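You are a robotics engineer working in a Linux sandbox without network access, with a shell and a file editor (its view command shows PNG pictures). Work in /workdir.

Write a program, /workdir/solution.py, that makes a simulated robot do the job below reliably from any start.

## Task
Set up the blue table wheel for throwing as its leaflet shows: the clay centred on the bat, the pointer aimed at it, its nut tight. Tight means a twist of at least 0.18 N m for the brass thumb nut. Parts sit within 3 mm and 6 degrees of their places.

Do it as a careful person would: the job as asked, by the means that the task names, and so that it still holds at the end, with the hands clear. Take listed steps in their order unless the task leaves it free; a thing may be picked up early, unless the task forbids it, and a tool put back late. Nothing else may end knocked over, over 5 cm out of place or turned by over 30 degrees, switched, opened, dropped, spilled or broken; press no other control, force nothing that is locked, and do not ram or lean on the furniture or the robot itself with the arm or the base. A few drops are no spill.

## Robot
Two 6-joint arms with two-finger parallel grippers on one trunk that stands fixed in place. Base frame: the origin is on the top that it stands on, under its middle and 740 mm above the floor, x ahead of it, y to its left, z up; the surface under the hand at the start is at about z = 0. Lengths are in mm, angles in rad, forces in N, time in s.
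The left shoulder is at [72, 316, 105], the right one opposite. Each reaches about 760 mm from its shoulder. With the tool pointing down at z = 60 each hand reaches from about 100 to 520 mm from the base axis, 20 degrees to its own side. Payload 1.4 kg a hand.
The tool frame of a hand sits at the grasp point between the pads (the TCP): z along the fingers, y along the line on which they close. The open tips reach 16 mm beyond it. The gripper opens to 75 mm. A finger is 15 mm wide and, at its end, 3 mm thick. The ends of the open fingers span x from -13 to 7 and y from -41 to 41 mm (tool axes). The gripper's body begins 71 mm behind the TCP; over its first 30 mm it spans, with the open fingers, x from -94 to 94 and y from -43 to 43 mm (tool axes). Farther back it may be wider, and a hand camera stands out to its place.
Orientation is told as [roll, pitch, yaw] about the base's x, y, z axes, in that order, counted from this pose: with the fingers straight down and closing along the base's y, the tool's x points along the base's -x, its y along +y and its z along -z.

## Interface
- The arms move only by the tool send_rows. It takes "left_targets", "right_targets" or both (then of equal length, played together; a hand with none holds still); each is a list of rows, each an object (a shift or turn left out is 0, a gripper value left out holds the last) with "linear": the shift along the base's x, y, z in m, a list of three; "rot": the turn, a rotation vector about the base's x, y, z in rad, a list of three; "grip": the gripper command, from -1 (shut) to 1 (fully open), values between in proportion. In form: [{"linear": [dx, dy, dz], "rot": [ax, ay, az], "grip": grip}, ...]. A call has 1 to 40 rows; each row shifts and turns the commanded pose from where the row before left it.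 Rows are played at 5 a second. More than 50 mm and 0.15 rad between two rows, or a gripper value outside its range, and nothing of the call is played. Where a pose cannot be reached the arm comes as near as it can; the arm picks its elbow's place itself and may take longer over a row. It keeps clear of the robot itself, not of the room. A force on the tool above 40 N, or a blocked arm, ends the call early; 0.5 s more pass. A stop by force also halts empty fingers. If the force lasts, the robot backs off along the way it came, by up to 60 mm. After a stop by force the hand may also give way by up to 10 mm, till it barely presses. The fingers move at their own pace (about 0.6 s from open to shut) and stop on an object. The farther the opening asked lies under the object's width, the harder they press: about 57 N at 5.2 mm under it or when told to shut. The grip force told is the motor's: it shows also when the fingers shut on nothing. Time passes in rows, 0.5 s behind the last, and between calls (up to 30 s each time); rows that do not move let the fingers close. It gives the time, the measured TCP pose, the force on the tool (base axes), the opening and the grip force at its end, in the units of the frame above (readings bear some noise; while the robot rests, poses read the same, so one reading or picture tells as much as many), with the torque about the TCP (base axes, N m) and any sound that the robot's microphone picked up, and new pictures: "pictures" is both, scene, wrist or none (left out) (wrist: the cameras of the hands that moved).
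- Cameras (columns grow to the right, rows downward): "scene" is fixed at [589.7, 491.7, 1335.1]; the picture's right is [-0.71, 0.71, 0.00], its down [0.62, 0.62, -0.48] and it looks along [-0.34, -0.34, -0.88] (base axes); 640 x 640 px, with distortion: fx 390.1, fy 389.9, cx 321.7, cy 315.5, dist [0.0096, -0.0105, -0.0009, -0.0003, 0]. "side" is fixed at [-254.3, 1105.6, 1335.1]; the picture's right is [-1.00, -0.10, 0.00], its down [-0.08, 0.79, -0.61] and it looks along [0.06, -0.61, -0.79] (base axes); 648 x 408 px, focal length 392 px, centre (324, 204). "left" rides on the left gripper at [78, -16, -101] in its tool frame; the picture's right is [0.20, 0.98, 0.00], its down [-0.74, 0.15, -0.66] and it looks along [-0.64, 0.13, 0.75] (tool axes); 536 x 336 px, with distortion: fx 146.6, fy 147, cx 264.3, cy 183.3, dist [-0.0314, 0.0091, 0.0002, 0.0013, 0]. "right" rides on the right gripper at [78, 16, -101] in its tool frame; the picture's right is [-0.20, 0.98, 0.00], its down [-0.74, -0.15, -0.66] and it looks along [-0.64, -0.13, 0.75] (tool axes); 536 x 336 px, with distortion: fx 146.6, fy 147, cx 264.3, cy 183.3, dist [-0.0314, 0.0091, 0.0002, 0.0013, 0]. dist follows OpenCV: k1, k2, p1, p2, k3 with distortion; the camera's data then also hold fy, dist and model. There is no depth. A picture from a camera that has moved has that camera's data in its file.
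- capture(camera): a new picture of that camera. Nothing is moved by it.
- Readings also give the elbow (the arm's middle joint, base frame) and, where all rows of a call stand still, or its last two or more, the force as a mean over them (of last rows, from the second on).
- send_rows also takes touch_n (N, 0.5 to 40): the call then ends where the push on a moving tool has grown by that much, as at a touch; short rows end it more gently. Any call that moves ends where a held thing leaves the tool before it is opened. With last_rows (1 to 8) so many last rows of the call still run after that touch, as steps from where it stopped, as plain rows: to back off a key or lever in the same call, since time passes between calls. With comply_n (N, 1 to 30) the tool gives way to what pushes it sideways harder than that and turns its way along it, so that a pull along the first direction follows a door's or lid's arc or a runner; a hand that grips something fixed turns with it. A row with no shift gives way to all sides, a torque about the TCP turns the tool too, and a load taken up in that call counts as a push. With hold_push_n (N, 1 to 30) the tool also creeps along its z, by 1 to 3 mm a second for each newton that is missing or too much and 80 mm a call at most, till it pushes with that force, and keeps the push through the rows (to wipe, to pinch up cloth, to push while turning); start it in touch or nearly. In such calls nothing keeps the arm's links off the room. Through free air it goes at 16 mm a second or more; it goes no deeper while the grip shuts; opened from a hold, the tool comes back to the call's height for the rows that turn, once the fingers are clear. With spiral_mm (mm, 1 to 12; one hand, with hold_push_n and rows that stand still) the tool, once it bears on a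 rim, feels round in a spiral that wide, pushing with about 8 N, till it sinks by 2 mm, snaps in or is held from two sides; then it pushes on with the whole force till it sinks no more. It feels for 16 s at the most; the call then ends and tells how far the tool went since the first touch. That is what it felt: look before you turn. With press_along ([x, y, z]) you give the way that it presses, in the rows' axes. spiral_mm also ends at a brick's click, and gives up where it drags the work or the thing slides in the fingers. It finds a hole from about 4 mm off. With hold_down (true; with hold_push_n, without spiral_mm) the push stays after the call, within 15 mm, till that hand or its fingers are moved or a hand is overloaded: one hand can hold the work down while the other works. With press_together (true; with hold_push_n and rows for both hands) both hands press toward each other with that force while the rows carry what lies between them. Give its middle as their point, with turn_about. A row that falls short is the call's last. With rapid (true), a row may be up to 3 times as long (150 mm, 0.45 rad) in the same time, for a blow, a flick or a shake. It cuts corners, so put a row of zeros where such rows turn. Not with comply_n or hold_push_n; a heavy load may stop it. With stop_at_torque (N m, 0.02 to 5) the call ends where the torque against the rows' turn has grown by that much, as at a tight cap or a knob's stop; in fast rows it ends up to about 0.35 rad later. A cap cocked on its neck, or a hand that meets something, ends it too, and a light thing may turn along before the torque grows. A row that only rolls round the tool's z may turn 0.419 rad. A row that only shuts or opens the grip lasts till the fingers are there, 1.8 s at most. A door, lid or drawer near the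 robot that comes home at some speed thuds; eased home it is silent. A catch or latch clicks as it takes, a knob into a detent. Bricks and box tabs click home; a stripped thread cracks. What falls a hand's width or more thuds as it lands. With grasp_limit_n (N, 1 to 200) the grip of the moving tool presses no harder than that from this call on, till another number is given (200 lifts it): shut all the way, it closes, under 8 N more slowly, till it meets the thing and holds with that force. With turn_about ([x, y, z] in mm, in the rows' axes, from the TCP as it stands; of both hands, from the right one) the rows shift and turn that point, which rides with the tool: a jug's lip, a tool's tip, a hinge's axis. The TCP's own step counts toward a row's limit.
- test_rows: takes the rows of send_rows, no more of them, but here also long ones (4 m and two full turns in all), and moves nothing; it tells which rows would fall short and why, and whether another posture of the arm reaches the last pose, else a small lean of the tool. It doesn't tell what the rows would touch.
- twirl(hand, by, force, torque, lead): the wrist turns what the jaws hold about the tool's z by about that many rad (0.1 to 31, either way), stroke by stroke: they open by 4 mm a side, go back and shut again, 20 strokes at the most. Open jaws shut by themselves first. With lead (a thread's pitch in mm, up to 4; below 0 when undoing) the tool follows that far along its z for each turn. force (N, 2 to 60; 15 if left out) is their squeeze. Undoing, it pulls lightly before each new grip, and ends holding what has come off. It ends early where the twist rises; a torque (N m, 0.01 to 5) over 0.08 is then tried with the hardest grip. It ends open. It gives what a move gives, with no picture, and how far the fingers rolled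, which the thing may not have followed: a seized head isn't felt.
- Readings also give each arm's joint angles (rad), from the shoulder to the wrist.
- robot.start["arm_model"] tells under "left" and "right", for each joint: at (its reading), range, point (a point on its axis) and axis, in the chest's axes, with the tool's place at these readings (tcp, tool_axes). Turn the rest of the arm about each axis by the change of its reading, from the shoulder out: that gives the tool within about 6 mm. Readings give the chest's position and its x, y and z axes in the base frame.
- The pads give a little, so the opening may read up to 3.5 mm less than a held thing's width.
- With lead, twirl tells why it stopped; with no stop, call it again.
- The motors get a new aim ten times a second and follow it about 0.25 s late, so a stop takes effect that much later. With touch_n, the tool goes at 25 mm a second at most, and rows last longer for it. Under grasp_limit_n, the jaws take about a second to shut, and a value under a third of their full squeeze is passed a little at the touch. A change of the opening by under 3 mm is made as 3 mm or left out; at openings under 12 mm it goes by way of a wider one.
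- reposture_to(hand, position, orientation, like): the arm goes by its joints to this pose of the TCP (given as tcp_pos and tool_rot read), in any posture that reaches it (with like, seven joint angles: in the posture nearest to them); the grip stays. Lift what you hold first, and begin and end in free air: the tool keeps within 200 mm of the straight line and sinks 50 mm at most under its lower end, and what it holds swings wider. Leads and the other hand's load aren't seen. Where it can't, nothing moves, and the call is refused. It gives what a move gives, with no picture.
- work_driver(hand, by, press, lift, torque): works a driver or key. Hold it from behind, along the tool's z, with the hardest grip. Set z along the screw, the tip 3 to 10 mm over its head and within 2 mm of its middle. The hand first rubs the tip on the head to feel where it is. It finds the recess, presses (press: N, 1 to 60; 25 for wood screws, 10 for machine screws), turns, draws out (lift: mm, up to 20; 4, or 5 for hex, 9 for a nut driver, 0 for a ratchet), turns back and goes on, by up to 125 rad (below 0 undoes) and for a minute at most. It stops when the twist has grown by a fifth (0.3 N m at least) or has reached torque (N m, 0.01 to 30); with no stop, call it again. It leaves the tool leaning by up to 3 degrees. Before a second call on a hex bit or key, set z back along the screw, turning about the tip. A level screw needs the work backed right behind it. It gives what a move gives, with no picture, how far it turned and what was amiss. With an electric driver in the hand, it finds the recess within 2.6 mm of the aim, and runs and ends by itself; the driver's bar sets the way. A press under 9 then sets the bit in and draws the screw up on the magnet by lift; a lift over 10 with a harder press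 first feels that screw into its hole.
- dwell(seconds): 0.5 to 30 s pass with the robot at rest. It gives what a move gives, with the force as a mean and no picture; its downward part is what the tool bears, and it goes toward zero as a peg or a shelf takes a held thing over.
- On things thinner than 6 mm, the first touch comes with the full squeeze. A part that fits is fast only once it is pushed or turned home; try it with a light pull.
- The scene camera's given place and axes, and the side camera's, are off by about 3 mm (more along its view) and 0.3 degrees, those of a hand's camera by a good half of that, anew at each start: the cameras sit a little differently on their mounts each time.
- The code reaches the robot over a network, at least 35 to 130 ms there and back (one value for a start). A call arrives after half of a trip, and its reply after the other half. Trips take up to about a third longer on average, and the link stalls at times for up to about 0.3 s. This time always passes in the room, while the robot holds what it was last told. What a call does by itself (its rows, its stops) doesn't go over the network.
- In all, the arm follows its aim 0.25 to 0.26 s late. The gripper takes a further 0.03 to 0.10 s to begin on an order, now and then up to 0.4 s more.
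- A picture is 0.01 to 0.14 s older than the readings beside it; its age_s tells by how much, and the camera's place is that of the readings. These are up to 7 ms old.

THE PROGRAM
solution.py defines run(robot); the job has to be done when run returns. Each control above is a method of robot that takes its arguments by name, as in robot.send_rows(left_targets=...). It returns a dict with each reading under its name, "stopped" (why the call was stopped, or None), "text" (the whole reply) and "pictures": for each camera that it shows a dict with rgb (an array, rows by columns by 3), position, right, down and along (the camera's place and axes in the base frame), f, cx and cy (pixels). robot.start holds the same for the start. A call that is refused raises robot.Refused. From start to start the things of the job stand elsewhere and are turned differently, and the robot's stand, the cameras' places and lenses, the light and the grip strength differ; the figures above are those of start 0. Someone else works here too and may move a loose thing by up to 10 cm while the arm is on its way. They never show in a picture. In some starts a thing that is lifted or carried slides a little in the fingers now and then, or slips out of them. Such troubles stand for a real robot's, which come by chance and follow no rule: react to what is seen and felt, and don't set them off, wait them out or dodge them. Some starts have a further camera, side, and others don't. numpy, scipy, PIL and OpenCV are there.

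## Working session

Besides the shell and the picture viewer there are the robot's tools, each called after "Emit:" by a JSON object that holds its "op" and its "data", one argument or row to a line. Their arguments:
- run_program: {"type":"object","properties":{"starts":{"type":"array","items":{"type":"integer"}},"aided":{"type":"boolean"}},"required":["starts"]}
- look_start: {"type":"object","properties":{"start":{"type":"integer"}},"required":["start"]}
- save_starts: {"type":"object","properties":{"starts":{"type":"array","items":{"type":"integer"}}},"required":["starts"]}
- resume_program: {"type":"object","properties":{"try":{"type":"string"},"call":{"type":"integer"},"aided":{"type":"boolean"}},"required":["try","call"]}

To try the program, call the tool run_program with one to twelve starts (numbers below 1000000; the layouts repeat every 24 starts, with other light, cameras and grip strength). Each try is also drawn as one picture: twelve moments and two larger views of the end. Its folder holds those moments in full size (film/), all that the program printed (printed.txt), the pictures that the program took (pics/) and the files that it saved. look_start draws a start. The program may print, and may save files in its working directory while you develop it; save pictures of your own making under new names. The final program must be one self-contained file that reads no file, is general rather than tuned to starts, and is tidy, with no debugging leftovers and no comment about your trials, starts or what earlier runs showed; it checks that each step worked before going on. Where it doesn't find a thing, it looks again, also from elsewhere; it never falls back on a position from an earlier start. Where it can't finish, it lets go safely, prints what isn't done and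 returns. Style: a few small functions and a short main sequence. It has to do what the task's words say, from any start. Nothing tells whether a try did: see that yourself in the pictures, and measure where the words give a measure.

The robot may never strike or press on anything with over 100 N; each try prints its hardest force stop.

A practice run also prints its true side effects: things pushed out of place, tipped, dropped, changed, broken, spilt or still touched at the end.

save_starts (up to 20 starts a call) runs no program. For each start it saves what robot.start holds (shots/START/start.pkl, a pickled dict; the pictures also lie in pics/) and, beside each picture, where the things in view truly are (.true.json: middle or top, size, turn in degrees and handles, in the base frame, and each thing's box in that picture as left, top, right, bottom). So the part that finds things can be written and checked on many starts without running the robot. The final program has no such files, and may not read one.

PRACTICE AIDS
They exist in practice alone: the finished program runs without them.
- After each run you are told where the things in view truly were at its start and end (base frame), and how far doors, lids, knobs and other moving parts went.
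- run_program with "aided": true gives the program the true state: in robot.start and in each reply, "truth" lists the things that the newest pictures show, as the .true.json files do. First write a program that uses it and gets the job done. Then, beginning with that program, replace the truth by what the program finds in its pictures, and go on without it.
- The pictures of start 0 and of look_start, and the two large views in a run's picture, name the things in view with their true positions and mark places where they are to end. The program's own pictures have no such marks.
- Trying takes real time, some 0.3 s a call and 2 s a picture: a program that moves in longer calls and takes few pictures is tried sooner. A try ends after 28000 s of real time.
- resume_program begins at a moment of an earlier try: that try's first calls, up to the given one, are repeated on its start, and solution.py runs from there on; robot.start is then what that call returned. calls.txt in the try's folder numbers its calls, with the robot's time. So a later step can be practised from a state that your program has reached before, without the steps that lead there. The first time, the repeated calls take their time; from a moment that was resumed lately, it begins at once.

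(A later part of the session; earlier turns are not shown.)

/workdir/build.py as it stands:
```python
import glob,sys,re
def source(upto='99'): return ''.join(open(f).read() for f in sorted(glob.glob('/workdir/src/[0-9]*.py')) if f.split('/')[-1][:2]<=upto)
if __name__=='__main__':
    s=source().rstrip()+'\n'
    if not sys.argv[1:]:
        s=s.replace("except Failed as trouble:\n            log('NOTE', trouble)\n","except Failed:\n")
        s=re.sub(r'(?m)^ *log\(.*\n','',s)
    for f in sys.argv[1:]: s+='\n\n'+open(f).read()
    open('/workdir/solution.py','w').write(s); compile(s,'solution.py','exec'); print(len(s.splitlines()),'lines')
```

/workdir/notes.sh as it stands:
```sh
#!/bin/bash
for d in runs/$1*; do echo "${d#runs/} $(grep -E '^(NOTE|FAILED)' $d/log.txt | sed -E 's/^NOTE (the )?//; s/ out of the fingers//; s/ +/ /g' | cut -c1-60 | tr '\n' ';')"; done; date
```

Emit:
{"op": "run_program", "data": {
  "starts": [1212,1213,1214,1215,1216,1217,1218,1219,1220,1221,1223,1234]
}}

```text
start 1212: the program ran to its end; ended at 1375 s after 670 calls; force stops 0; side effects: none; picture: runs/070_start1212/film.png
truly, at the start (base frame, mm): splash pan half middle [388.0, 450.0, 20.0], turned 0.0 degrees; splash pan half middle [380.0, 599.0, 20.0], turned 0.0 degrees; aluminium head middle [274.0, -15.0, 10.0], turned -87.0 degrees; small red bat middle [492.0, 1.0, 33.0], turned -86.0 degrees; stiff clay ball middle [219.0, -159.0, 22.0], turned -86.0 degrees; bat pin middle [340.0, -153.0, 29.0], turned -106.0 degrees; bat pin middle [383.0, -165.0, 29.0], turned -106.0 degrees; gauge post middle [431.0, -179.0, 72.0], turned -106.0 degrees; gauge pointer middle [550.0, 421.0, 8.0], turned -84.0 degrees; brass thumb nut middle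 [660.0, -112.0, 7.0], turned -90.0 degrees; table wheel middle [380.0, 230.0, 56.0], turned -90.0 degrees; banded barrel middle [360.0, -360.0, 37.0], turned -90.0 degrees; blue bar die middle [416.0, -270.0, 5.0], turned -90.0 degrees; red strap die middle [338.0, -270.0, 5.0], turned -90.0 degrees; clay slug middle [475.0, -355.0, 24.0], turned -90.0 degrees; white piston middle [495.0, -270.0, 19.0], turned -90.0 degrees
truly, at the end (base frame, mm): splash pan half middle [319.0, 229.0, 86.0], turned 90.0 degrees; splash pan half middle [441.0, 230.0, 86.0], turned -90.0 degrees; aluminium head middle [380.0, 230.0, 104.0], turned -90.0 degrees; small red bat middle [381.0, 231.0, 119.0], turned -90.0 degrees; stiff clay ball middle [379.0, 230.0, 145.0], turned -4.0 degrees; bat pin middle [381.0, 172.0, 113.0], turned -91.0 degrees; gauge post middle [481.0, 129.0, 134.0], turned -44.0 degrees; gauge pointer middle [450.0, 161.0, 183.0], turned -46.0 degrees; brass thumb nut middle [481.0, 129.0, 198.0], turned -90.0 degrees; banded barrel middle [360.0, -360.0, 37.0], turned -90.0 degrees; die ring middle [265.0, -360.0, 7.0], turned -90.0 degrees; clay slug middle [475.0, -355.0, 24.0], turned -90.0 degrees; table wheel middle [380.0, 230.0, 56.0], turned -90.0 degrees; red strap die middle [338.0, -270.0, 5.0], turned -90.0 degrees; yellow coil die middle [260.0, -270.0, 5.0], turned -90.0 degrees; blue bar die middle [416.0, -270.0, 5.0], turned -90.0 degrees

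start 1213: the program ran to its end; ended at 1418 s after 777 calls; force stops 0; side effects: none; picture: runs/070_start1213/film.png
truly, at the start (base frame, mm): splash pan half middle [384.0, 354.0, 20.0], turned 4.0 degrees; splash pan half middle [380.0, 499.0, 20.0], turned 0.0 degrees; aluminium head middle [263.0, -112.0, 10.0], turned -90.0 degrees; small red bat middle [498.0, -102.0, 33.0], turned -90.0 degrees; stiff clay ball middle [250.0, -258.0, 22.0], turned -80.0 degrees; bat pin middle [347.0, -280.0, 29.0], turned -66.0 degrees; bat pin middle [388.0, -262.0, 29.0], turned -66.0 degrees; gauge post middle [433.0, -241.0, 72.0], turned -66.0 degrees; gauge pointer middle [556.0, 266.0, 8.0], turned -99.0 degrees; brass thumb nut middle [636.0, -198.0, 7.0], turned -65.0 degrees; pin rack middle [392.0, -260.0, 15.0], turned -66.0 degrees; blue bar die middle [416.0, -370.0, 5.0], turned -90.0 degrees; red strap die middle [338.0, -370.0, 5.0], turned -90.0 degrees; white piston middle [495.0, -370.0, 19.0], turned -90.0 degrees; banded barrel middle [360.0, -460.0, 37.0], turned -90.0 degrees; table wheel middle [380.0, 130.0, 56.0], turned -90.0 degrees
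truly, at the end (base frame, mm): splash pan half middle [318.0, 129.0, 86.0], turned 90.0 degrees; splash pan half middle [442.0, 130.0, 86.0], turned -90.0 degrees; aluminium head middle [380.0, 130.0, 104.0], turned -90.0 degrees; small red bat middle [381.0, 129.0, 119.0], turned -90.0 degrees; stiff clay ball middle [381.0, 129.0, 145.0], turned -77.0 degrees; bat pin middle [380.0, 72.0, 113.0], turned -62.0 degrees; gauge post middle [481.0, 29.0, 134.0], turned -46.0 degrees; gauge pointer middle [450.0, 60.0, 183.0], turned -45.0 degrees; brass thumb nut middle [481.0, 30.0, 198.0], turned -49.0 degrees; banded barrel middle [360.0, -460.0, 37.0], turned -90.0 degrees; red strap die middle [338.0, -370.0, 5.0], turned -90.0 degrees; die ring middle [265.0, -460.0, 7.0], turned -90.0 degrees; yellow coil die middle [260.0, -370.0, 5.0], turned -90.0 degrees; blue bar die middle [416.0, -370.0, 5.0], turned -90.0 degrees; clay slug middle [475.0, -455.0, 24.0], turned -90.0 degrees; pin rack middle [393.0, -261.0, 15.0], turned -66.0 degrees

start 1214: the program ran to its end; ended at 1352 s after 744 calls; force stops 0; side effects: none; picture: runs/070_start1214/film.png
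truly, at the start (base frame, mm): splash pan half middle [364.0, 445.0, 20.0], turned 2.0 degrees; splash pan half middle [385.0, 599.0, 20.0], turned 4.0 degrees; aluminium head middle [271.0, -5.0, 10.0], turned -98.0 degrees; small red bat middle [498.0, -2.0, 33.0], turned -90.0 degrees; stiff clay ball middle [209.0, -157.0, 22.0], turned -73.0 degrees; bat pin middle [356.0, -168.0, 29.0], turned -89.0 degrees; bat pin middle [401.0, -168.0, 29.0], turned -89.0 degrees; gauge post middle [451.0, -167.0, 72.0], turned -89.0 degrees; gauge pointer middle [568.0, 514.0, 8.0], turned -115.0 degrees; brass thumb nut middle [629.0, -79.0, 7.0], turned -58.0 degrees; banded barrel middle [360.0, -360.0, 37.0], turned -90.0 degrees; blue bar die middle [416.0, -270.0, 5.0], turned -90.0 degrees; red strap die middle [338.0, -270.0, 5.0], turned -90.0 degrees; clay slug middle [475.0, -355.0, 24.0], turned -90.0 degrees; white piston middle [495.0, -270.0, 19.0], turned -90.0 degrees; pin rack middle [406.0, -168.0, 15.0], turned -89.0 degrees
truly, at the end (base frame, mm): splash pan half middle [320.0, 230.0, 86.0], turned 90.0 degrees; splash pan half middle [441.0, 230.0, 86.0], turned -90.0 degrees; aluminium head middle [380.0, 230.0, 104.0], turned -90.0 degrees; small red bat middle [380.0, 230.0, 119.0], turned -90.0 degrees; stiff clay ball middle [379.0, 229.0, 145.0], turned 34.0 degrees; bat pin middle [380.0, 172.0, 113.0], turned -92.0 degrees; gauge post middle [482.0, 128.0, 134.0], turned -43.0 degrees; gauge pointer middle [450.0, 159.0, 183.0], turned -45.0 degrees; brass thumb nut middle [482.0, 128.0, 198.0], turned -137.0 degrees; banded barrel middle [360.0, -360.0, 37.0], turned -90.0 degrees; die ring middle [265.0, -360.0, 7.0], turned -90.0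 degrees; clay slug middle [475.0, -355.0, 24.0], turned -90.0 degrees; red strap die middle [338.0, -270.0, 5.0], turned -90.0 degrees; table wheel middle [380.0, 230.0, 56.0], turned -90.0 degrees; yellow coil die middle [260.0, -270.0, 5.0], turned -90.0 degrees; blue bar die middle [416.0, -270.0, 5.0], turned -90.0 degrees

start 1215: the program ran to its end; ended at 1372 s after 677 calls; force stops 0; side effects: none; picture: runs/070_start1215/film.png
truly, at the start (base frame, mm): splash pan half middle [311.0, 638.0, 20.0], turned 2.0 degrees; splash pan half middle [338.0, 794.0, 20.0], turned -3.0 degrees; aluminium head middle [298.0, 190.0, 10.0], turned -92.0 degrees; small red bat middle [482.0, 199.0, 33.0], turned -99.0 degrees; stiff clay ball middle [269.0, 36.0, 22.0], turned -124.0 degrees; bat pin middle [361.0, 66.0, 29.0], turned -95.0 degrees; bat pin middle [406.0, 62.0, 29.0], turned -95.0 degrees; gauge post middle [456.0, 58.0, 72.0], turned -95.0 degrees; gauge pointer middle [546.0, 676.0, 8.0], turned -94.0 degrees; brass thumb nut middle [425.0, -6.0, 7.0], turned -86.0 degrees; table wheel middle [380.0, 430.0, 56.0], turned -90.0 degrees; banded barrel middle [360.0, -160.0, 37.0], turned -90.0 degrees; bat rest middle [482.0, 199.0, 14.0], turned -99.0 degrees; clay slug middle [475.0, -155.0, 24.0], turned -90.0 degrees; green yoke middle [430.0, -475.0, 6.0], turned 0.0 degrees; die ring middle [265.0, -160.0, 7.0], turned -90.0 degrees
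truly, at the end (base frame, mm): splash pan half middle [319.0, 429.0, 86.0], turned 90.0 degrees; splash pan half middle [441.0, 430.0, 86.0], turned -90.0 degrees; aluminium head middle [380.0, 430.0, 104.0], turned 90.0 degrees; small red bat middle [381.0, 431.0, 119.0], turned -90.0 degrees; stiff clay ball middle [379.0, 431.0, 145.0], turned 14.0 degrees; bat pin middle [380.0, 373.0, 113.0], turned -90.0 degrees; gauge post middle [482.0, 328.0, 134.0], turned -46.0 degrees; gauge pointer middle [451.0, 360.0, 183.0], turned -46.0 degrees; brass thumb nut middle [482.0, 328.0, 198.0], turned -111.0 degrees; table wheel middle [380.0, 430.0, 56.0], turned -90.0 degrees; green yoke middle [430.0, -475.0, 6.0], turned 0.0 degrees; screw block middle [430.0, -555.0, 18.0], turned -90.0 degrees; catch board middle [300.0, -585.0, 15.0], turned -90.0 degrees; banded barrel middle [360.0, -160.0, 37.0], turned -90.0 degrees; bat rest middle [482.0, 199.0, 14.0], turned -99.0 degrees; die ring middle [265.0, -160.0, 7.0], turned -90.0 degrees

start 1216: the program ran to its end; ended at 1292 s after 717 calls; force stops 0; side effects: none; picture: runs/070_start1216/film.png
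truly, at the start (base frame, mm): splash pan half middle [293.0, 341.0, 20.0], turned 4.0 degrees; splash pan half middle [379.0, 493.0, 20.0], turned 0.0 degrees; aluminium head middle [317.0, -95.0, 10.0], turned -88.0 degrees; small red bat middle [494.0, -111.0, 33.0], turned -94.0 degrees; stiff clay ball middle [196.0, -193.0, 22.0], turned -92.0 degrees; bat pin middle [355.0, -286.0, 29.0], turned -88.0 degrees; bat pin middle [400.0, -284.0, 29.0], turned -88.0 degrees; gauge post middle [450.0, -283.0, 72.0], turned -88.0 degrees; gauge pointer middle [555.0, 246.0, 8.0], turned -93.0 degrees; brass thumb nut middle [635.0, -212.0, 7.0], turned -91.0 degrees; pin rack middle [405.0, -284.0, 15.0], turned -88.0 degrees; blue bar die middle [416.0, -370.0, 5.0], turned -90.0 degrees; red strap die middle [338.0, -370.0, 5.0], turned -90.0 degrees; white piston middle [495.0, -370.0, 19.0], turned -90.0 degrees; banded barrel middle [360.0, -460.0, 37.0], turned -90.0 degrees; table wheel middle [380.0, 130.0, 56.0], turned -90.0 degrees
truly, at the end (base frame, mm): splash pan half middle [319.0, 129.0, 86.0], turned 90.0 degrees; splash pan half middle [441.0, 129.0, 86.0], turned -90.0 degrees; aluminium head middle [380.0, 130.0, 104.0], turned -89.0 degrees; small red bat middle [379.0, 130.0, 119.0], turned -89.0 degrees; stiff clay ball middle [380.0, 130.0, 145.0], turned -146.0 degrees; bat pin middle [381.0, 72.0, 113.0], turned -63.0 degrees; gauge post middle [482.0, 29.0, 134.0], turned -47.0 degrees; gauge pointer middle [451.0, 61.0, 183.0], turned -46.0 degrees; brass thumb nut middle [481.0, 29.0, 198.0], turned -97.0 degrees; banded barrel middle [360.0, -460.0, 37.0], turned -90.0 degrees; red strap die middle [338.0, -370.0, 5.0], turned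 -90.0 degrees; die ring middle [265.0, -460.0, 7.0], turned -90.0 degrees; yellow coil die middle [260.0, -370.0, 5.0], turned -90.0 degrees; blue bar die middle [416.0, -370.0, 5.0], turned -90.0 degrees; clay slug middle [475.0, -455.0, 24.0], turned -90.0 degrees; pin rack middle [405.0, -285.0, 15.0], turned -89.0 degrees

start 1217: the program ran to its end; ended at 1251 s after 697 calls; force stops 0; side effects: none; picture: runs/070_start1217/film.png
truly, at the start (base frame, mm): splash pan half middle [374.0, 356.0, 20.0], turned 2.0 degrees; splash pan half middle [380.0, 499.0, 20.0], turned 0.0 degrees; aluminium head middle [314.0, -98.0, 10.0], turned -98.0 degrees; small red bat middle [498.0, -102.0, 33.0], turned -90.0 degrees; stiff clay ball middle [296.0, -267.0, 22.0], turned -81.0 degrees; bat pin middle [375.0, -252.0, 29.0], turned -93.0 degrees; bat pin middle [420.0, -255.0, 29.0], turned -93.0 degrees; gauge post middle [469.0, -258.0, 72.0], turned -93.0 degrees; gauge pointer middle [561.0, 326.0, 8.0], turned -97.0 degrees; brass thumb nut middle [535.0, -214.0, 7.0], turned -120.0 degrees; pin rack middle [424.0, -255.0, 15.0], turned -93.0 degrees; blue bar die middle [416.0, -370.0, 5.0], turned -90.0 degrees; red strap die middle [338.0, -370.0, 5.0], turned -90.0 degrees; white piston middle [495.0, -370.0, 19.0], turned -90.0 degrees; table wheel middle [380.0, 130.0, 56.0], turned -90.0 degrees; banded barrel middle [360.0, -460.0, 37.0], turned -90.0 degrees
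truly, at the end (base frame, mm): splash pan half middle [319.0, 129.0, 86.0], turned 90.0 degrees; splash pan half middle [441.0, 130.0, 86.0], turned -90.0 degrees; aluminium head middle [380.0, 130.0, 104.0], turned -90.0 degrees; small red bat middle [379.0, 130.0, 119.0], turned -90.0 degrees; stiff clay ball middle [380.0, 131.0, 145.0], turned -84.0 degrees; bat pin middle [379.0, 73.0, 113.0], turned -75.0 degrees; gauge post middle [481.0, 28.0, 134.0], turned -43.0 degrees; gauge pointer middle [450.0, 60.0, 183.0], turned -45.0 degrees; brass thumb nut middle [481.0, 29.0, 198.0], turned -92.0 degrees; banded barrel middle [360.0, -460.0, 37.0], turned -90.0 degrees; red strap die middle [338.0, -370.0, 5.0], turned -90.0 degrees; die ring middle [265.0, -460.0, 7.0], turned -90.0 degrees; yellow coil die middle [260.0, -370.0, 5.0], turned -90.0 degrees; blue bar die middle [416.0, -370.0, 5.0], turned -90.0 degrees; clay slug middle [475.0, -455.0, 24.0], turned -90.0 degrees; white piston middle [495.0, -370.0, 19.0], turned -90.0 degrees

start 1218: the program ran to its end; ended at 1385 s after 702 calls; force stops 0; side effects: none; picture: runs/070_start1218/film.png
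truly, at the start (base frame, mm): splash pan half middle [321.0, 343.0, 20.0], turned -2.0 degrees; splash pan half middle [357.0, 495.0, 20.0], turned -3.0 degrees; aluminium head middle [313.0, -101.0, 10.0], turned -98.0 degrees; small red bat middle [498.0, -102.0, 33.0], turned -90.0 degrees; stiff clay ball middle [152.0, -203.0, 22.0], turned -108.0 degrees; bat pin middle [363.0, -268.0, 29.0], turned -96.0 degrees; bat pin middle [407.0, -272.0, 29.0], turned -96.0 degrees; gauge post middle [457.0, -277.0, 72.0], turned -96.0 degrees; gauge pointer middle [552.0, 283.0, 8.0], turned -103.0 degrees; brass thumb nut middle [650.0, -221.0, 7.0], turned -111.0 degrees; pin rack middle [412.0, -273.0, 15.0], turned -96.0 degrees; blue bar die middle [416.0, -370.0, 5.0], turned -90.0 degrees; red strap die middle [338.0, -370.0, 5.0], turned -90.0 degrees; white piston middle [495.0, -370.0, 19.0], turned -90.0 degrees; table wheel middle [380.0, 130.0, 56.0], turned -90.0 degrees; banded barrel middle [360.0, -460.0, 37.0], turned -90.0 degrees
truly, at the end (base frame, mm): splash pan half middle [319.0, 130.0, 86.0], turned 90.0 degrees; splash pan half middle [441.0, 131.0, 86.0], turned -90.0 degrees; aluminium head middle [380.0, 130.0, 104.0], turned -90.0 degrees; small red bat middle [380.0, 130.0, 119.0], turned -89.0 degrees; stiff clay ball middle [380.0, 130.0, 145.0], turned -78.0 degrees; bat pin middle [381.0, 73.0, 113.0], turned -60.0 degrees; gauge post middle [482.0, 29.0, 134.0], turned -48.0 degrees; gauge pointer middle [450.0, 60.0, 183.0], turned -45.0 degrees; brass thumb nut middle [481.0, 29.0, 198.0], turned -100.0 degrees; banded barrel middle [360.0, -460.0, 37.0], turned -90.0 degrees; red strap die middle [338.0, -370.0, 5.0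], turned -90.0 degrees; die ring middle [265.0, -460.0, 7.0], turned -90.0 degrees; yellow coil die middle [260.0, -370.0, 5.0], turned -90.0 degrees; blue bar die middle [416.0, -370.0, 5.0], turned -90.0 degrees; clay slug middle [475.0, -455.0, 24.0], turned -90.0 degrees; pin rack middle [412.0, -272.0, 15.0], turned -96.0 degrees

start 1219: the program ran to its end; ended at 1350 s after 752 calls; force stops 0; side effects: none; picture: runs/070_start1219/film.png
truly, at the start (base frame, mm): splash pan half middle [390.0, 349.0, 20.0], turned 1.0 degrees; splash pan half middle [385.0, 495.0, 20.0], turned 0.0 degrees; aluminium head middle [303.0, -110.0, 10.0], turned -80.0 degrees; small red bat middle [498.0, -102.0, 33.0], turned -90.0 degrees; stiff clay ball middle [174.0, -243.0, 22.0], turned -99.0 degrees; bat pin middle [368.0, -266.0, 29.0], turned -107.0 degrees; bat pin middle [411.0, -279.0, 29.0], turned -107.0 degrees; gauge post middle [459.0, -293.0, 72.0], turned -107.0 degrees; gauge pointer middle [546.0, 410.0, 8.0], turned -86.0 degrees; brass thumb nut middle [635.0, -146.0, 7.0], turned -80.0 degrees; pin rack middle [416.0, -280.0, 15.0], turned -107.0 degrees; blue bar die middle [416.0, -370.0, 5.0], turned -90.0 degrees; red strap die middle [338.0, -370.0, 5.0], turned -90.0 degrees; white piston middle [495.0, -370.0, 19.0], turned -90.0 degrees; table wheel middle [380.0, 130.0, 56.0], turned -90.0 degrees; banded barrel middle [360.0, -460.0, 37.0], turned -90.0 degrees
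truly, at the end (base frame, mm): splash pan half middle [319.0, 130.0, 86.0], turned 90.0 degrees; splash pan half middle [441.0, 130.0, 86.0], turned -90.0 degrees; aluminium head middle [380.0, 130.0, 104.0], turned -90.0 degrees; small red bat middle [379.0, 130.0, 119.0], turned -90.0 degrees; stiff clay ball middle [380.0, 130.0, 145.0], turned -95.0 degrees; bat pin middle [379.0, 73.0, 113.0], turned -62.0 degrees; gauge post middle [481.0, 29.0, 134.0], turned -45.0 degrees; gauge pointer middle [449.0, 61.0, 183.0], turned -45.0 degrees; brass thumb nut middle [481.0, 30.0, 198.0], turned -123.0 degrees; banded barrel middle [360.0, -460.0, 37.0], turned -90.0 degrees; red strap die middle [338.0, -370.0, 5.0], turned -90.0 degrees; die ring middle [265.0, -460.0, 7.0], turned -90.0 degrees; yellow coil die middle [260.0, -370.0, 5.0], turned -90.0 degrees; blue bar die middle [416.0, -370.0, 5.0], turned -90.0 degrees; clay slug middle [475.0, -455.0, 24.0], turned -90.0 degrees; pin rack middle [416.0, -280.0, 15.0], turned -107.0 degrees

start 1220: the program ran to its end; ended at 1562 s after 837 calls; force stops 0; side effects: none; picture: runs/070_start1220/film.png
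truly, at the start (base frame, mm): splash pan half middle [344.0, 340.0, 20.0], turned -1.0 degrees; splash pan half middle [341.0, 493.0, 20.0], turned -2.0 degrees; aluminium head middle [307.0, -99.0, 10.0], turned -78.0 degrees; small red bat middle [498.0, -102.0, 33.0], turned -90.0 degrees; stiff clay ball middle [248.0, -247.0, 22.0], turned -76.0 degrees; bat pin middle [360.0, -263.0, 29.0], turned -88.0 degrees; bat pin middle [405.0, -262.0, 29.0], turned -88.0 degrees; gauge post middle [455.0, -260.0, 72.0], turned -88.0 degrees; gauge pointer middle [551.0, 281.0, 8.0], turned -99.0 degrees; brass thumb nut middle [517.0, -264.0, 7.0], turned -66.0 degrees; pin rack middle [410.0, -262.0, 15.0], turned -88.0 degrees; blue bar die middle [416.0, -370.0, 5.0], turned -90.0 degrees; red strap die middle [338.0, -370.0, 5.0], turned -90.0 degrees; white piston middle [495.0, -370.0, 19.0], turned -90.0 degrees; table wheel middle [380.0, 130.0, 56.0], turned -90.0 degrees; banded barrel middle [360.0, -460.0, 37.0], turned -90.0 degrees
truly, at the end (base frame, mm): splash pan half middle [319.0, 129.0, 86.0], turned 91.0 degrees; splash pan half middle [441.0, 130.0, 86.0], turned -89.0 degrees; aluminium head middle [380.0, 130.0, 104.0], turned -89.0 degrees; small red bat middle [379.0, 131.0, 119.0], turned -89.0 degrees; stiff clay ball middle [379.0, 130.0, 145.0], turned -78.0 degrees; bat pin middle [381.0, 73.0, 113.0], turned -60.0 degrees; gauge post middle [482.0, 29.0, 134.0], turned -43.0 degrees; gauge pointer middle [450.0, 60.0, 183.0], turned -45.0 degrees; brass thumb nut middle [481.0, 29.0, 198.0], turned -127.0 degrees; banded barrel middle [360.0, -460.0, 37.0], turned -90.0 degrees; red strap die middle [338.0, -370.0, 5.0], turned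 -90.0 degrees; die ring middle [265.0, -460.0, 7.0], turned -90.0 degrees; yellow coil die middle [260.0, -370.0, 5.0], turned -90.0 degrees; blue bar die middle [416.0, -370.0, 5.0], turned -90.0 degrees; clay slug middle [475.0, -455.0, 24.0], turned -90.0 degrees; white piston middle [495.0, -370.0, 19.0], turned -90.0 degrees

start 1221: the program ran to its end; ended at 1203 s after 628 calls; force stops 0; side effects: none; picture: runs/070_start1221/film.png
truly, at the start (base frame, mm): splash pan half middle [334.0, 350.0, 20.0], turned 6.0 degrees; splash pan half middle [380.0, 499.0, 20.0], turned 0.0 degrees; aluminium head middle [299.0, -113.0, 10.0], turned -87.0 degrees; small red bat middle [498.0, -102.0, 33.0], turned -90.0 degrees; stiff clay ball middle [246.0, -285.0, 22.0], turned -117.0 degrees; bat pin middle [359.0, -266.0, 29.0], turned -90.0 degrees; bat pin middle [404.0, -266.0, 29.0], turned -90.0 degrees; gauge post middle [454.0, -266.0, 72.0], turned -90.0 degrees; gauge pointer middle [531.0, 359.0, 8.0], turned -73.0 degrees; brass thumb nut middle [553.0, -280.0, 7.0], turned -60.0 degrees; pin rack middle [409.0, -266.0, 15.0], turned -90.0 degrees; blue bar die middle [416.0, -370.0, 5.0], turned -90.0 degrees; red strap die middle [338.0, -370.0, 5.0], turned -90.0 degrees; white piston middle [495.0, -370.0, 19.0], turned -90.0 degrees; banded barrel middle [360.0, -460.0, 37.0], turned -90.0 degrees; table wheel middle [380.0, 130.0, 56.0], turned -90.0 degrees
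truly, at the end (base frame, mm): splash pan half middle [319.0, 129.0, 86.0], turned 90.0 degrees; splash pan half middle [442.0, 130.0, 86.0], turned -90.0 degrees; aluminium head middle [380.0, 130.0, 104.0], turned -91.0 degrees; small red bat middle [380.0, 130.0, 119.0], turned -91.0 degrees; stiff clay ball middle [379.0, 131.0, 145.0], turned -122.0 degrees; bat pin middle [378.0, 72.0, 113.0], turned -77.0 degrees; gauge post middle [482.0, 29.0, 134.0], turned -43.0 degrees; gauge pointer middle [450.0, 61.0, 183.0], turned -45.0 degrees; brass thumb nut middle [481.0, 29.0, 198.0], turned -95.0 degrees; banded barrel middle [360.0, -460.0, 37.0], turned -90.0 degrees; red strap die middle [338.0, -370.0, 5.0], turned -90.0 degrees; die ring middle [265.0, -460.0, 7.0], turned -90.0 degrees; yellow coil die middle [260.0, -370.0, 5.0], turned -90.0 degrees; blue bar die middle [416.0, -370.0, 5.0], turned -90.0 degrees; clay slug middle [475.0, -455.0, 24.0], turned -90.0 degrees; pin rack middle [409.0, -266.0, 15.0], turned -90.0 degrees

start 1223: the program ran to its end; ended at 1296 s after 748 calls; force stops 0; side effects: none; picture: runs/070_start1223/film.png
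truly, at the start (base frame, mm): splash pan half middle [383.0, 352.0, 20.0], turned -2.0 degrees; splash pan half middle [369.0, 505.0, 20.0], turned 1.0 degrees; aluminium head middle [320.0, -93.0, 10.0], turned -84.0 degrees; small red bat middle [498.0, -102.0, 33.0], turned -90.0 degrees; stiff clay ball middle [132.0, -174.0, 22.0], turned -70.0 degrees; bat pin middle [337.0, -265.0, 29.0], turned -94.0 degrees; bat pin middle [382.0, -268.0, 29.0], turned -94.0 degrees; gauge post middle [431.0, -272.0, 72.0], turned -94.0 degrees; gauge pointer middle [556.0, 395.0, 8.0], turned -91.0 degrees; brass thumb nut middle [498.0, -221.0, 7.0], turned -95.0 degrees; pin rack middle [387.0, -268.0, 15.0], turned -94.0 degrees; blue bar die middle [416.0, -370.0, 5.0], turned -90.0 degrees; red strap die middle [338.0, -370.0, 5.0], turned -90.0 degrees; white piston middle [495.0, -370.0, 19.0], turned -90.0 degrees; banded barrel middle [360.0, -460.0, 37.0], turned -90.0 degrees; table wheel middle [380.0, 130.0, 56.0], turned -90.0 degrees
truly, at the end (base frame, mm): splash pan half middle [319.0, 129.0, 86.0], turned 90.0 degrees; splash pan half middle [440.0, 131.0, 86.0], turned -90.0 degrees; aluminium head middle [380.0, 130.0, 104.0], turned -90.0 degrees; small red bat middle [379.0, 131.0, 119.0], turned -90.0 degrees; stiff clay ball middle [378.0, 131.0, 145.0], turned -38.0 degrees; bat pin middle [379.0, 73.0, 113.0], turned -76.0 degrees; gauge post middle [482.0, 29.0, 134.0], turned -45.0 degrees; gauge pointer middle [450.0, 60.0, 183.0], turned -45.0 degrees; brass thumb nut middle [481.0, 29.0, 198.0], turned -74.0 degrees; banded barrel middle [360.0, -460.0, 37.0], turned -90.0 degrees; red strap die middle [338.0, -370.0, 5.0], turned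 -90.0 degrees; die ring middle [265.0, -460.0, 7.0], turned -90.0 degrees; yellow coil die middle [260.0, -370.0, 5.0], turned -90.0 degrees; blue bar die middle [416.0, -370.0, 5.0], turned -90.0 degrees; clay slug middle [475.0, -455.0, 24.0], turned -90.0 degrees; pin rack middle [387.0, -269.0, 15.0], turned -95.0 degrees

start 1234: the program ran to its end; ended at 1182 s after 655 calls; force stops 0; side effects: none; picture: runs/070_start1234/film.png
truly, at the start (base frame, mm): splash pan half middle [311.0, 441.0, 20.0], turned 4.0 degrees; splash pan half middle [343.0, 593.0, 20.0], turned 3.0 degrees; aluminium head middle [261.0, 6.0, 10.0], turned -90.0 degrees; small red bat middle [486.0, 9.0, 33.0], turned -90.0 degrees; stiff clay ball middle [232.0, -165.0, 22.0], turned -87.0 degrees; bat pin middle [356.0, -148.0, 29.0], turned -103.0 degrees; bat pin middle [400.0, -158.0, 29.0], turned -103.0 degrees; gauge post middle [448.0, -169.0, 72.0], turned -103.0 degrees; gauge pointer middle [487.0, 434.0, 8.0], turned -68.0 degrees; brass thumb nut middle [526.0, -176.0, 7.0], turned -117.0 degrees; banded barrel middle [360.0, -360.0, 37.0], turned -90.0 degrees; blue bar die middle [416.0, -270.0, 5.0], turned -90.0 degrees; red strap die middle [338.0, -270.0, 5.0], turned -90.0 degrees; clay slug middle [475.0, -355.0, 24.0], turned -90.0 degrees; white piston middle [495.0, -270.0, 19.0], turned -90.0 degrees; pin rack middle [405.0, -159.0, 15.0], turned -103.0 degrees
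truly, at the end (base frame, mm): splash pan half middle [319.0, 229.0, 86.0], turned 90.0 degrees; splash pan half middle [442.0, 230.0, 86.0], turned -90.0 degrees; aluminium head middle [380.0, 230.0, 104.0], turned 90.0 degrees; small red bat middle [380.0, 228.0, 119.0], turned -90.0 degrees; stiff clay ball middle [380.0, 230.0, 145.0], turned -18.0 degrees; bat pin middle [380.0, 171.0, 113.0], turned -93.0 degrees; gauge post middle [481.0, 128.0, 134.0], turned -45.0 degrees; gauge pointer middle [450.0, 160.0, 183.0], turned -45.0 degrees; brass thumb nut middle [481.0, 129.0, 198.0], turned -93.0 degrees; banded barrel middle [360.0, -360.0, 37.0], turned -90.0 degrees; die ring middle [265.0, -360.0, 7.0], turned -90.0 degrees; clay slug middle [475.0, -355.0, 24.0], turned -90.0 degrees; table wheel middle [380.0, 230.0, 56.0], turned -90.0 degrees; red strap die middle [338.0, -270.0, 5.0], turned -90.0 degrees; yellow coil die middle [260.0, -270.0, 5.0], turned -90.0 degrees; blue bar die middle [416.0, -270.0, 5.0], turned -90.0 degrees
```

```bash
cd /workdir && ./notes.sh 070; cat runs/070_*/printed.txt; for d in runs/070_*; do echo -n "${d#runs/} twist: "; grep twist $d/log.txt | awk '{printf "%s ", $2}' | tail -c 70; echo; done; python build.py && cp solution.py final_v3.py
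```

```text
070_start1212 pan is not where it was;pin is not where it was put;nut slipped;
070_start1213 pan slipped;off its seat [-1.42 -1.24 -0.63 0.33 -0.4 0.22] -0.6;
070_start1214 off its seat [-1.29 0.38 -0.41 0.53 -0.18 0.03] -0.4;
070_start1215 ball is not where it was;
070_start1216 off its seat [-2.55 -1.98 -0.7 0.52 -0.18 -0.26] -0.7;
070_start1217 
070_start1218 ball slipped;
070_start1219 off its seat [-1.04 0.78 -0.9 0.36 0.06 0.01] -0.9;
070_start1220 off its seat [-4.02 -0.12 -0.36 -0.79 -0.98 0.35] -0.4;pointer is not where it was;
070_start1221 pointer is not where it was;
070_start1223 off its seat [ 0.68 -1.19 -0.62 0.01 -0.36 0.27] -0.6;
070_start1234 
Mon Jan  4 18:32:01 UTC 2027
070_start1212 twist: 0.18 0.33 0.38 0.08 0.08 0.3 0.43 
070_start1213 twist: 0.22 0.23 0.3 0.39 0.17 0.43 
070_start1214 twist: 0.2 0.25 0.29 0.35 0.02 0.3 0.35 
070_start1215 twist: 0.23 0.26 0.33 0.41 0.04 0.15 0.37 
070_start1216 twist: 0.24 0.28 0.33 0.31 0.2 0.06 0.05 0.29 0.37 0.31 0.46 
070_start1217 twist: 0.23 0.25 0.27 0.16 0.04 0.04 0.21 0.41 0.28 0.34 
070_start1218 twist: 0.22 0.26 0.32 0.39 0.02 0.28 0.45 
070_start1219 twist: 0.09 0.02 0.16 0.31 0.32 0.36 0.31 0.45 
070_start1220 twist: 0.21 0.28 0.39 0.3 0.39 
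070_start1221 twist: 0.21 0.26 0.35 0.29 0.4 
070_start1223 twist: 0.08 0.24 0.32 0.29 0.36 0.33 0.44 
070_start1234 twist: 0.21 0.27 0.31 0.4 -0.02 0.15 0.35 
2061 lines
```

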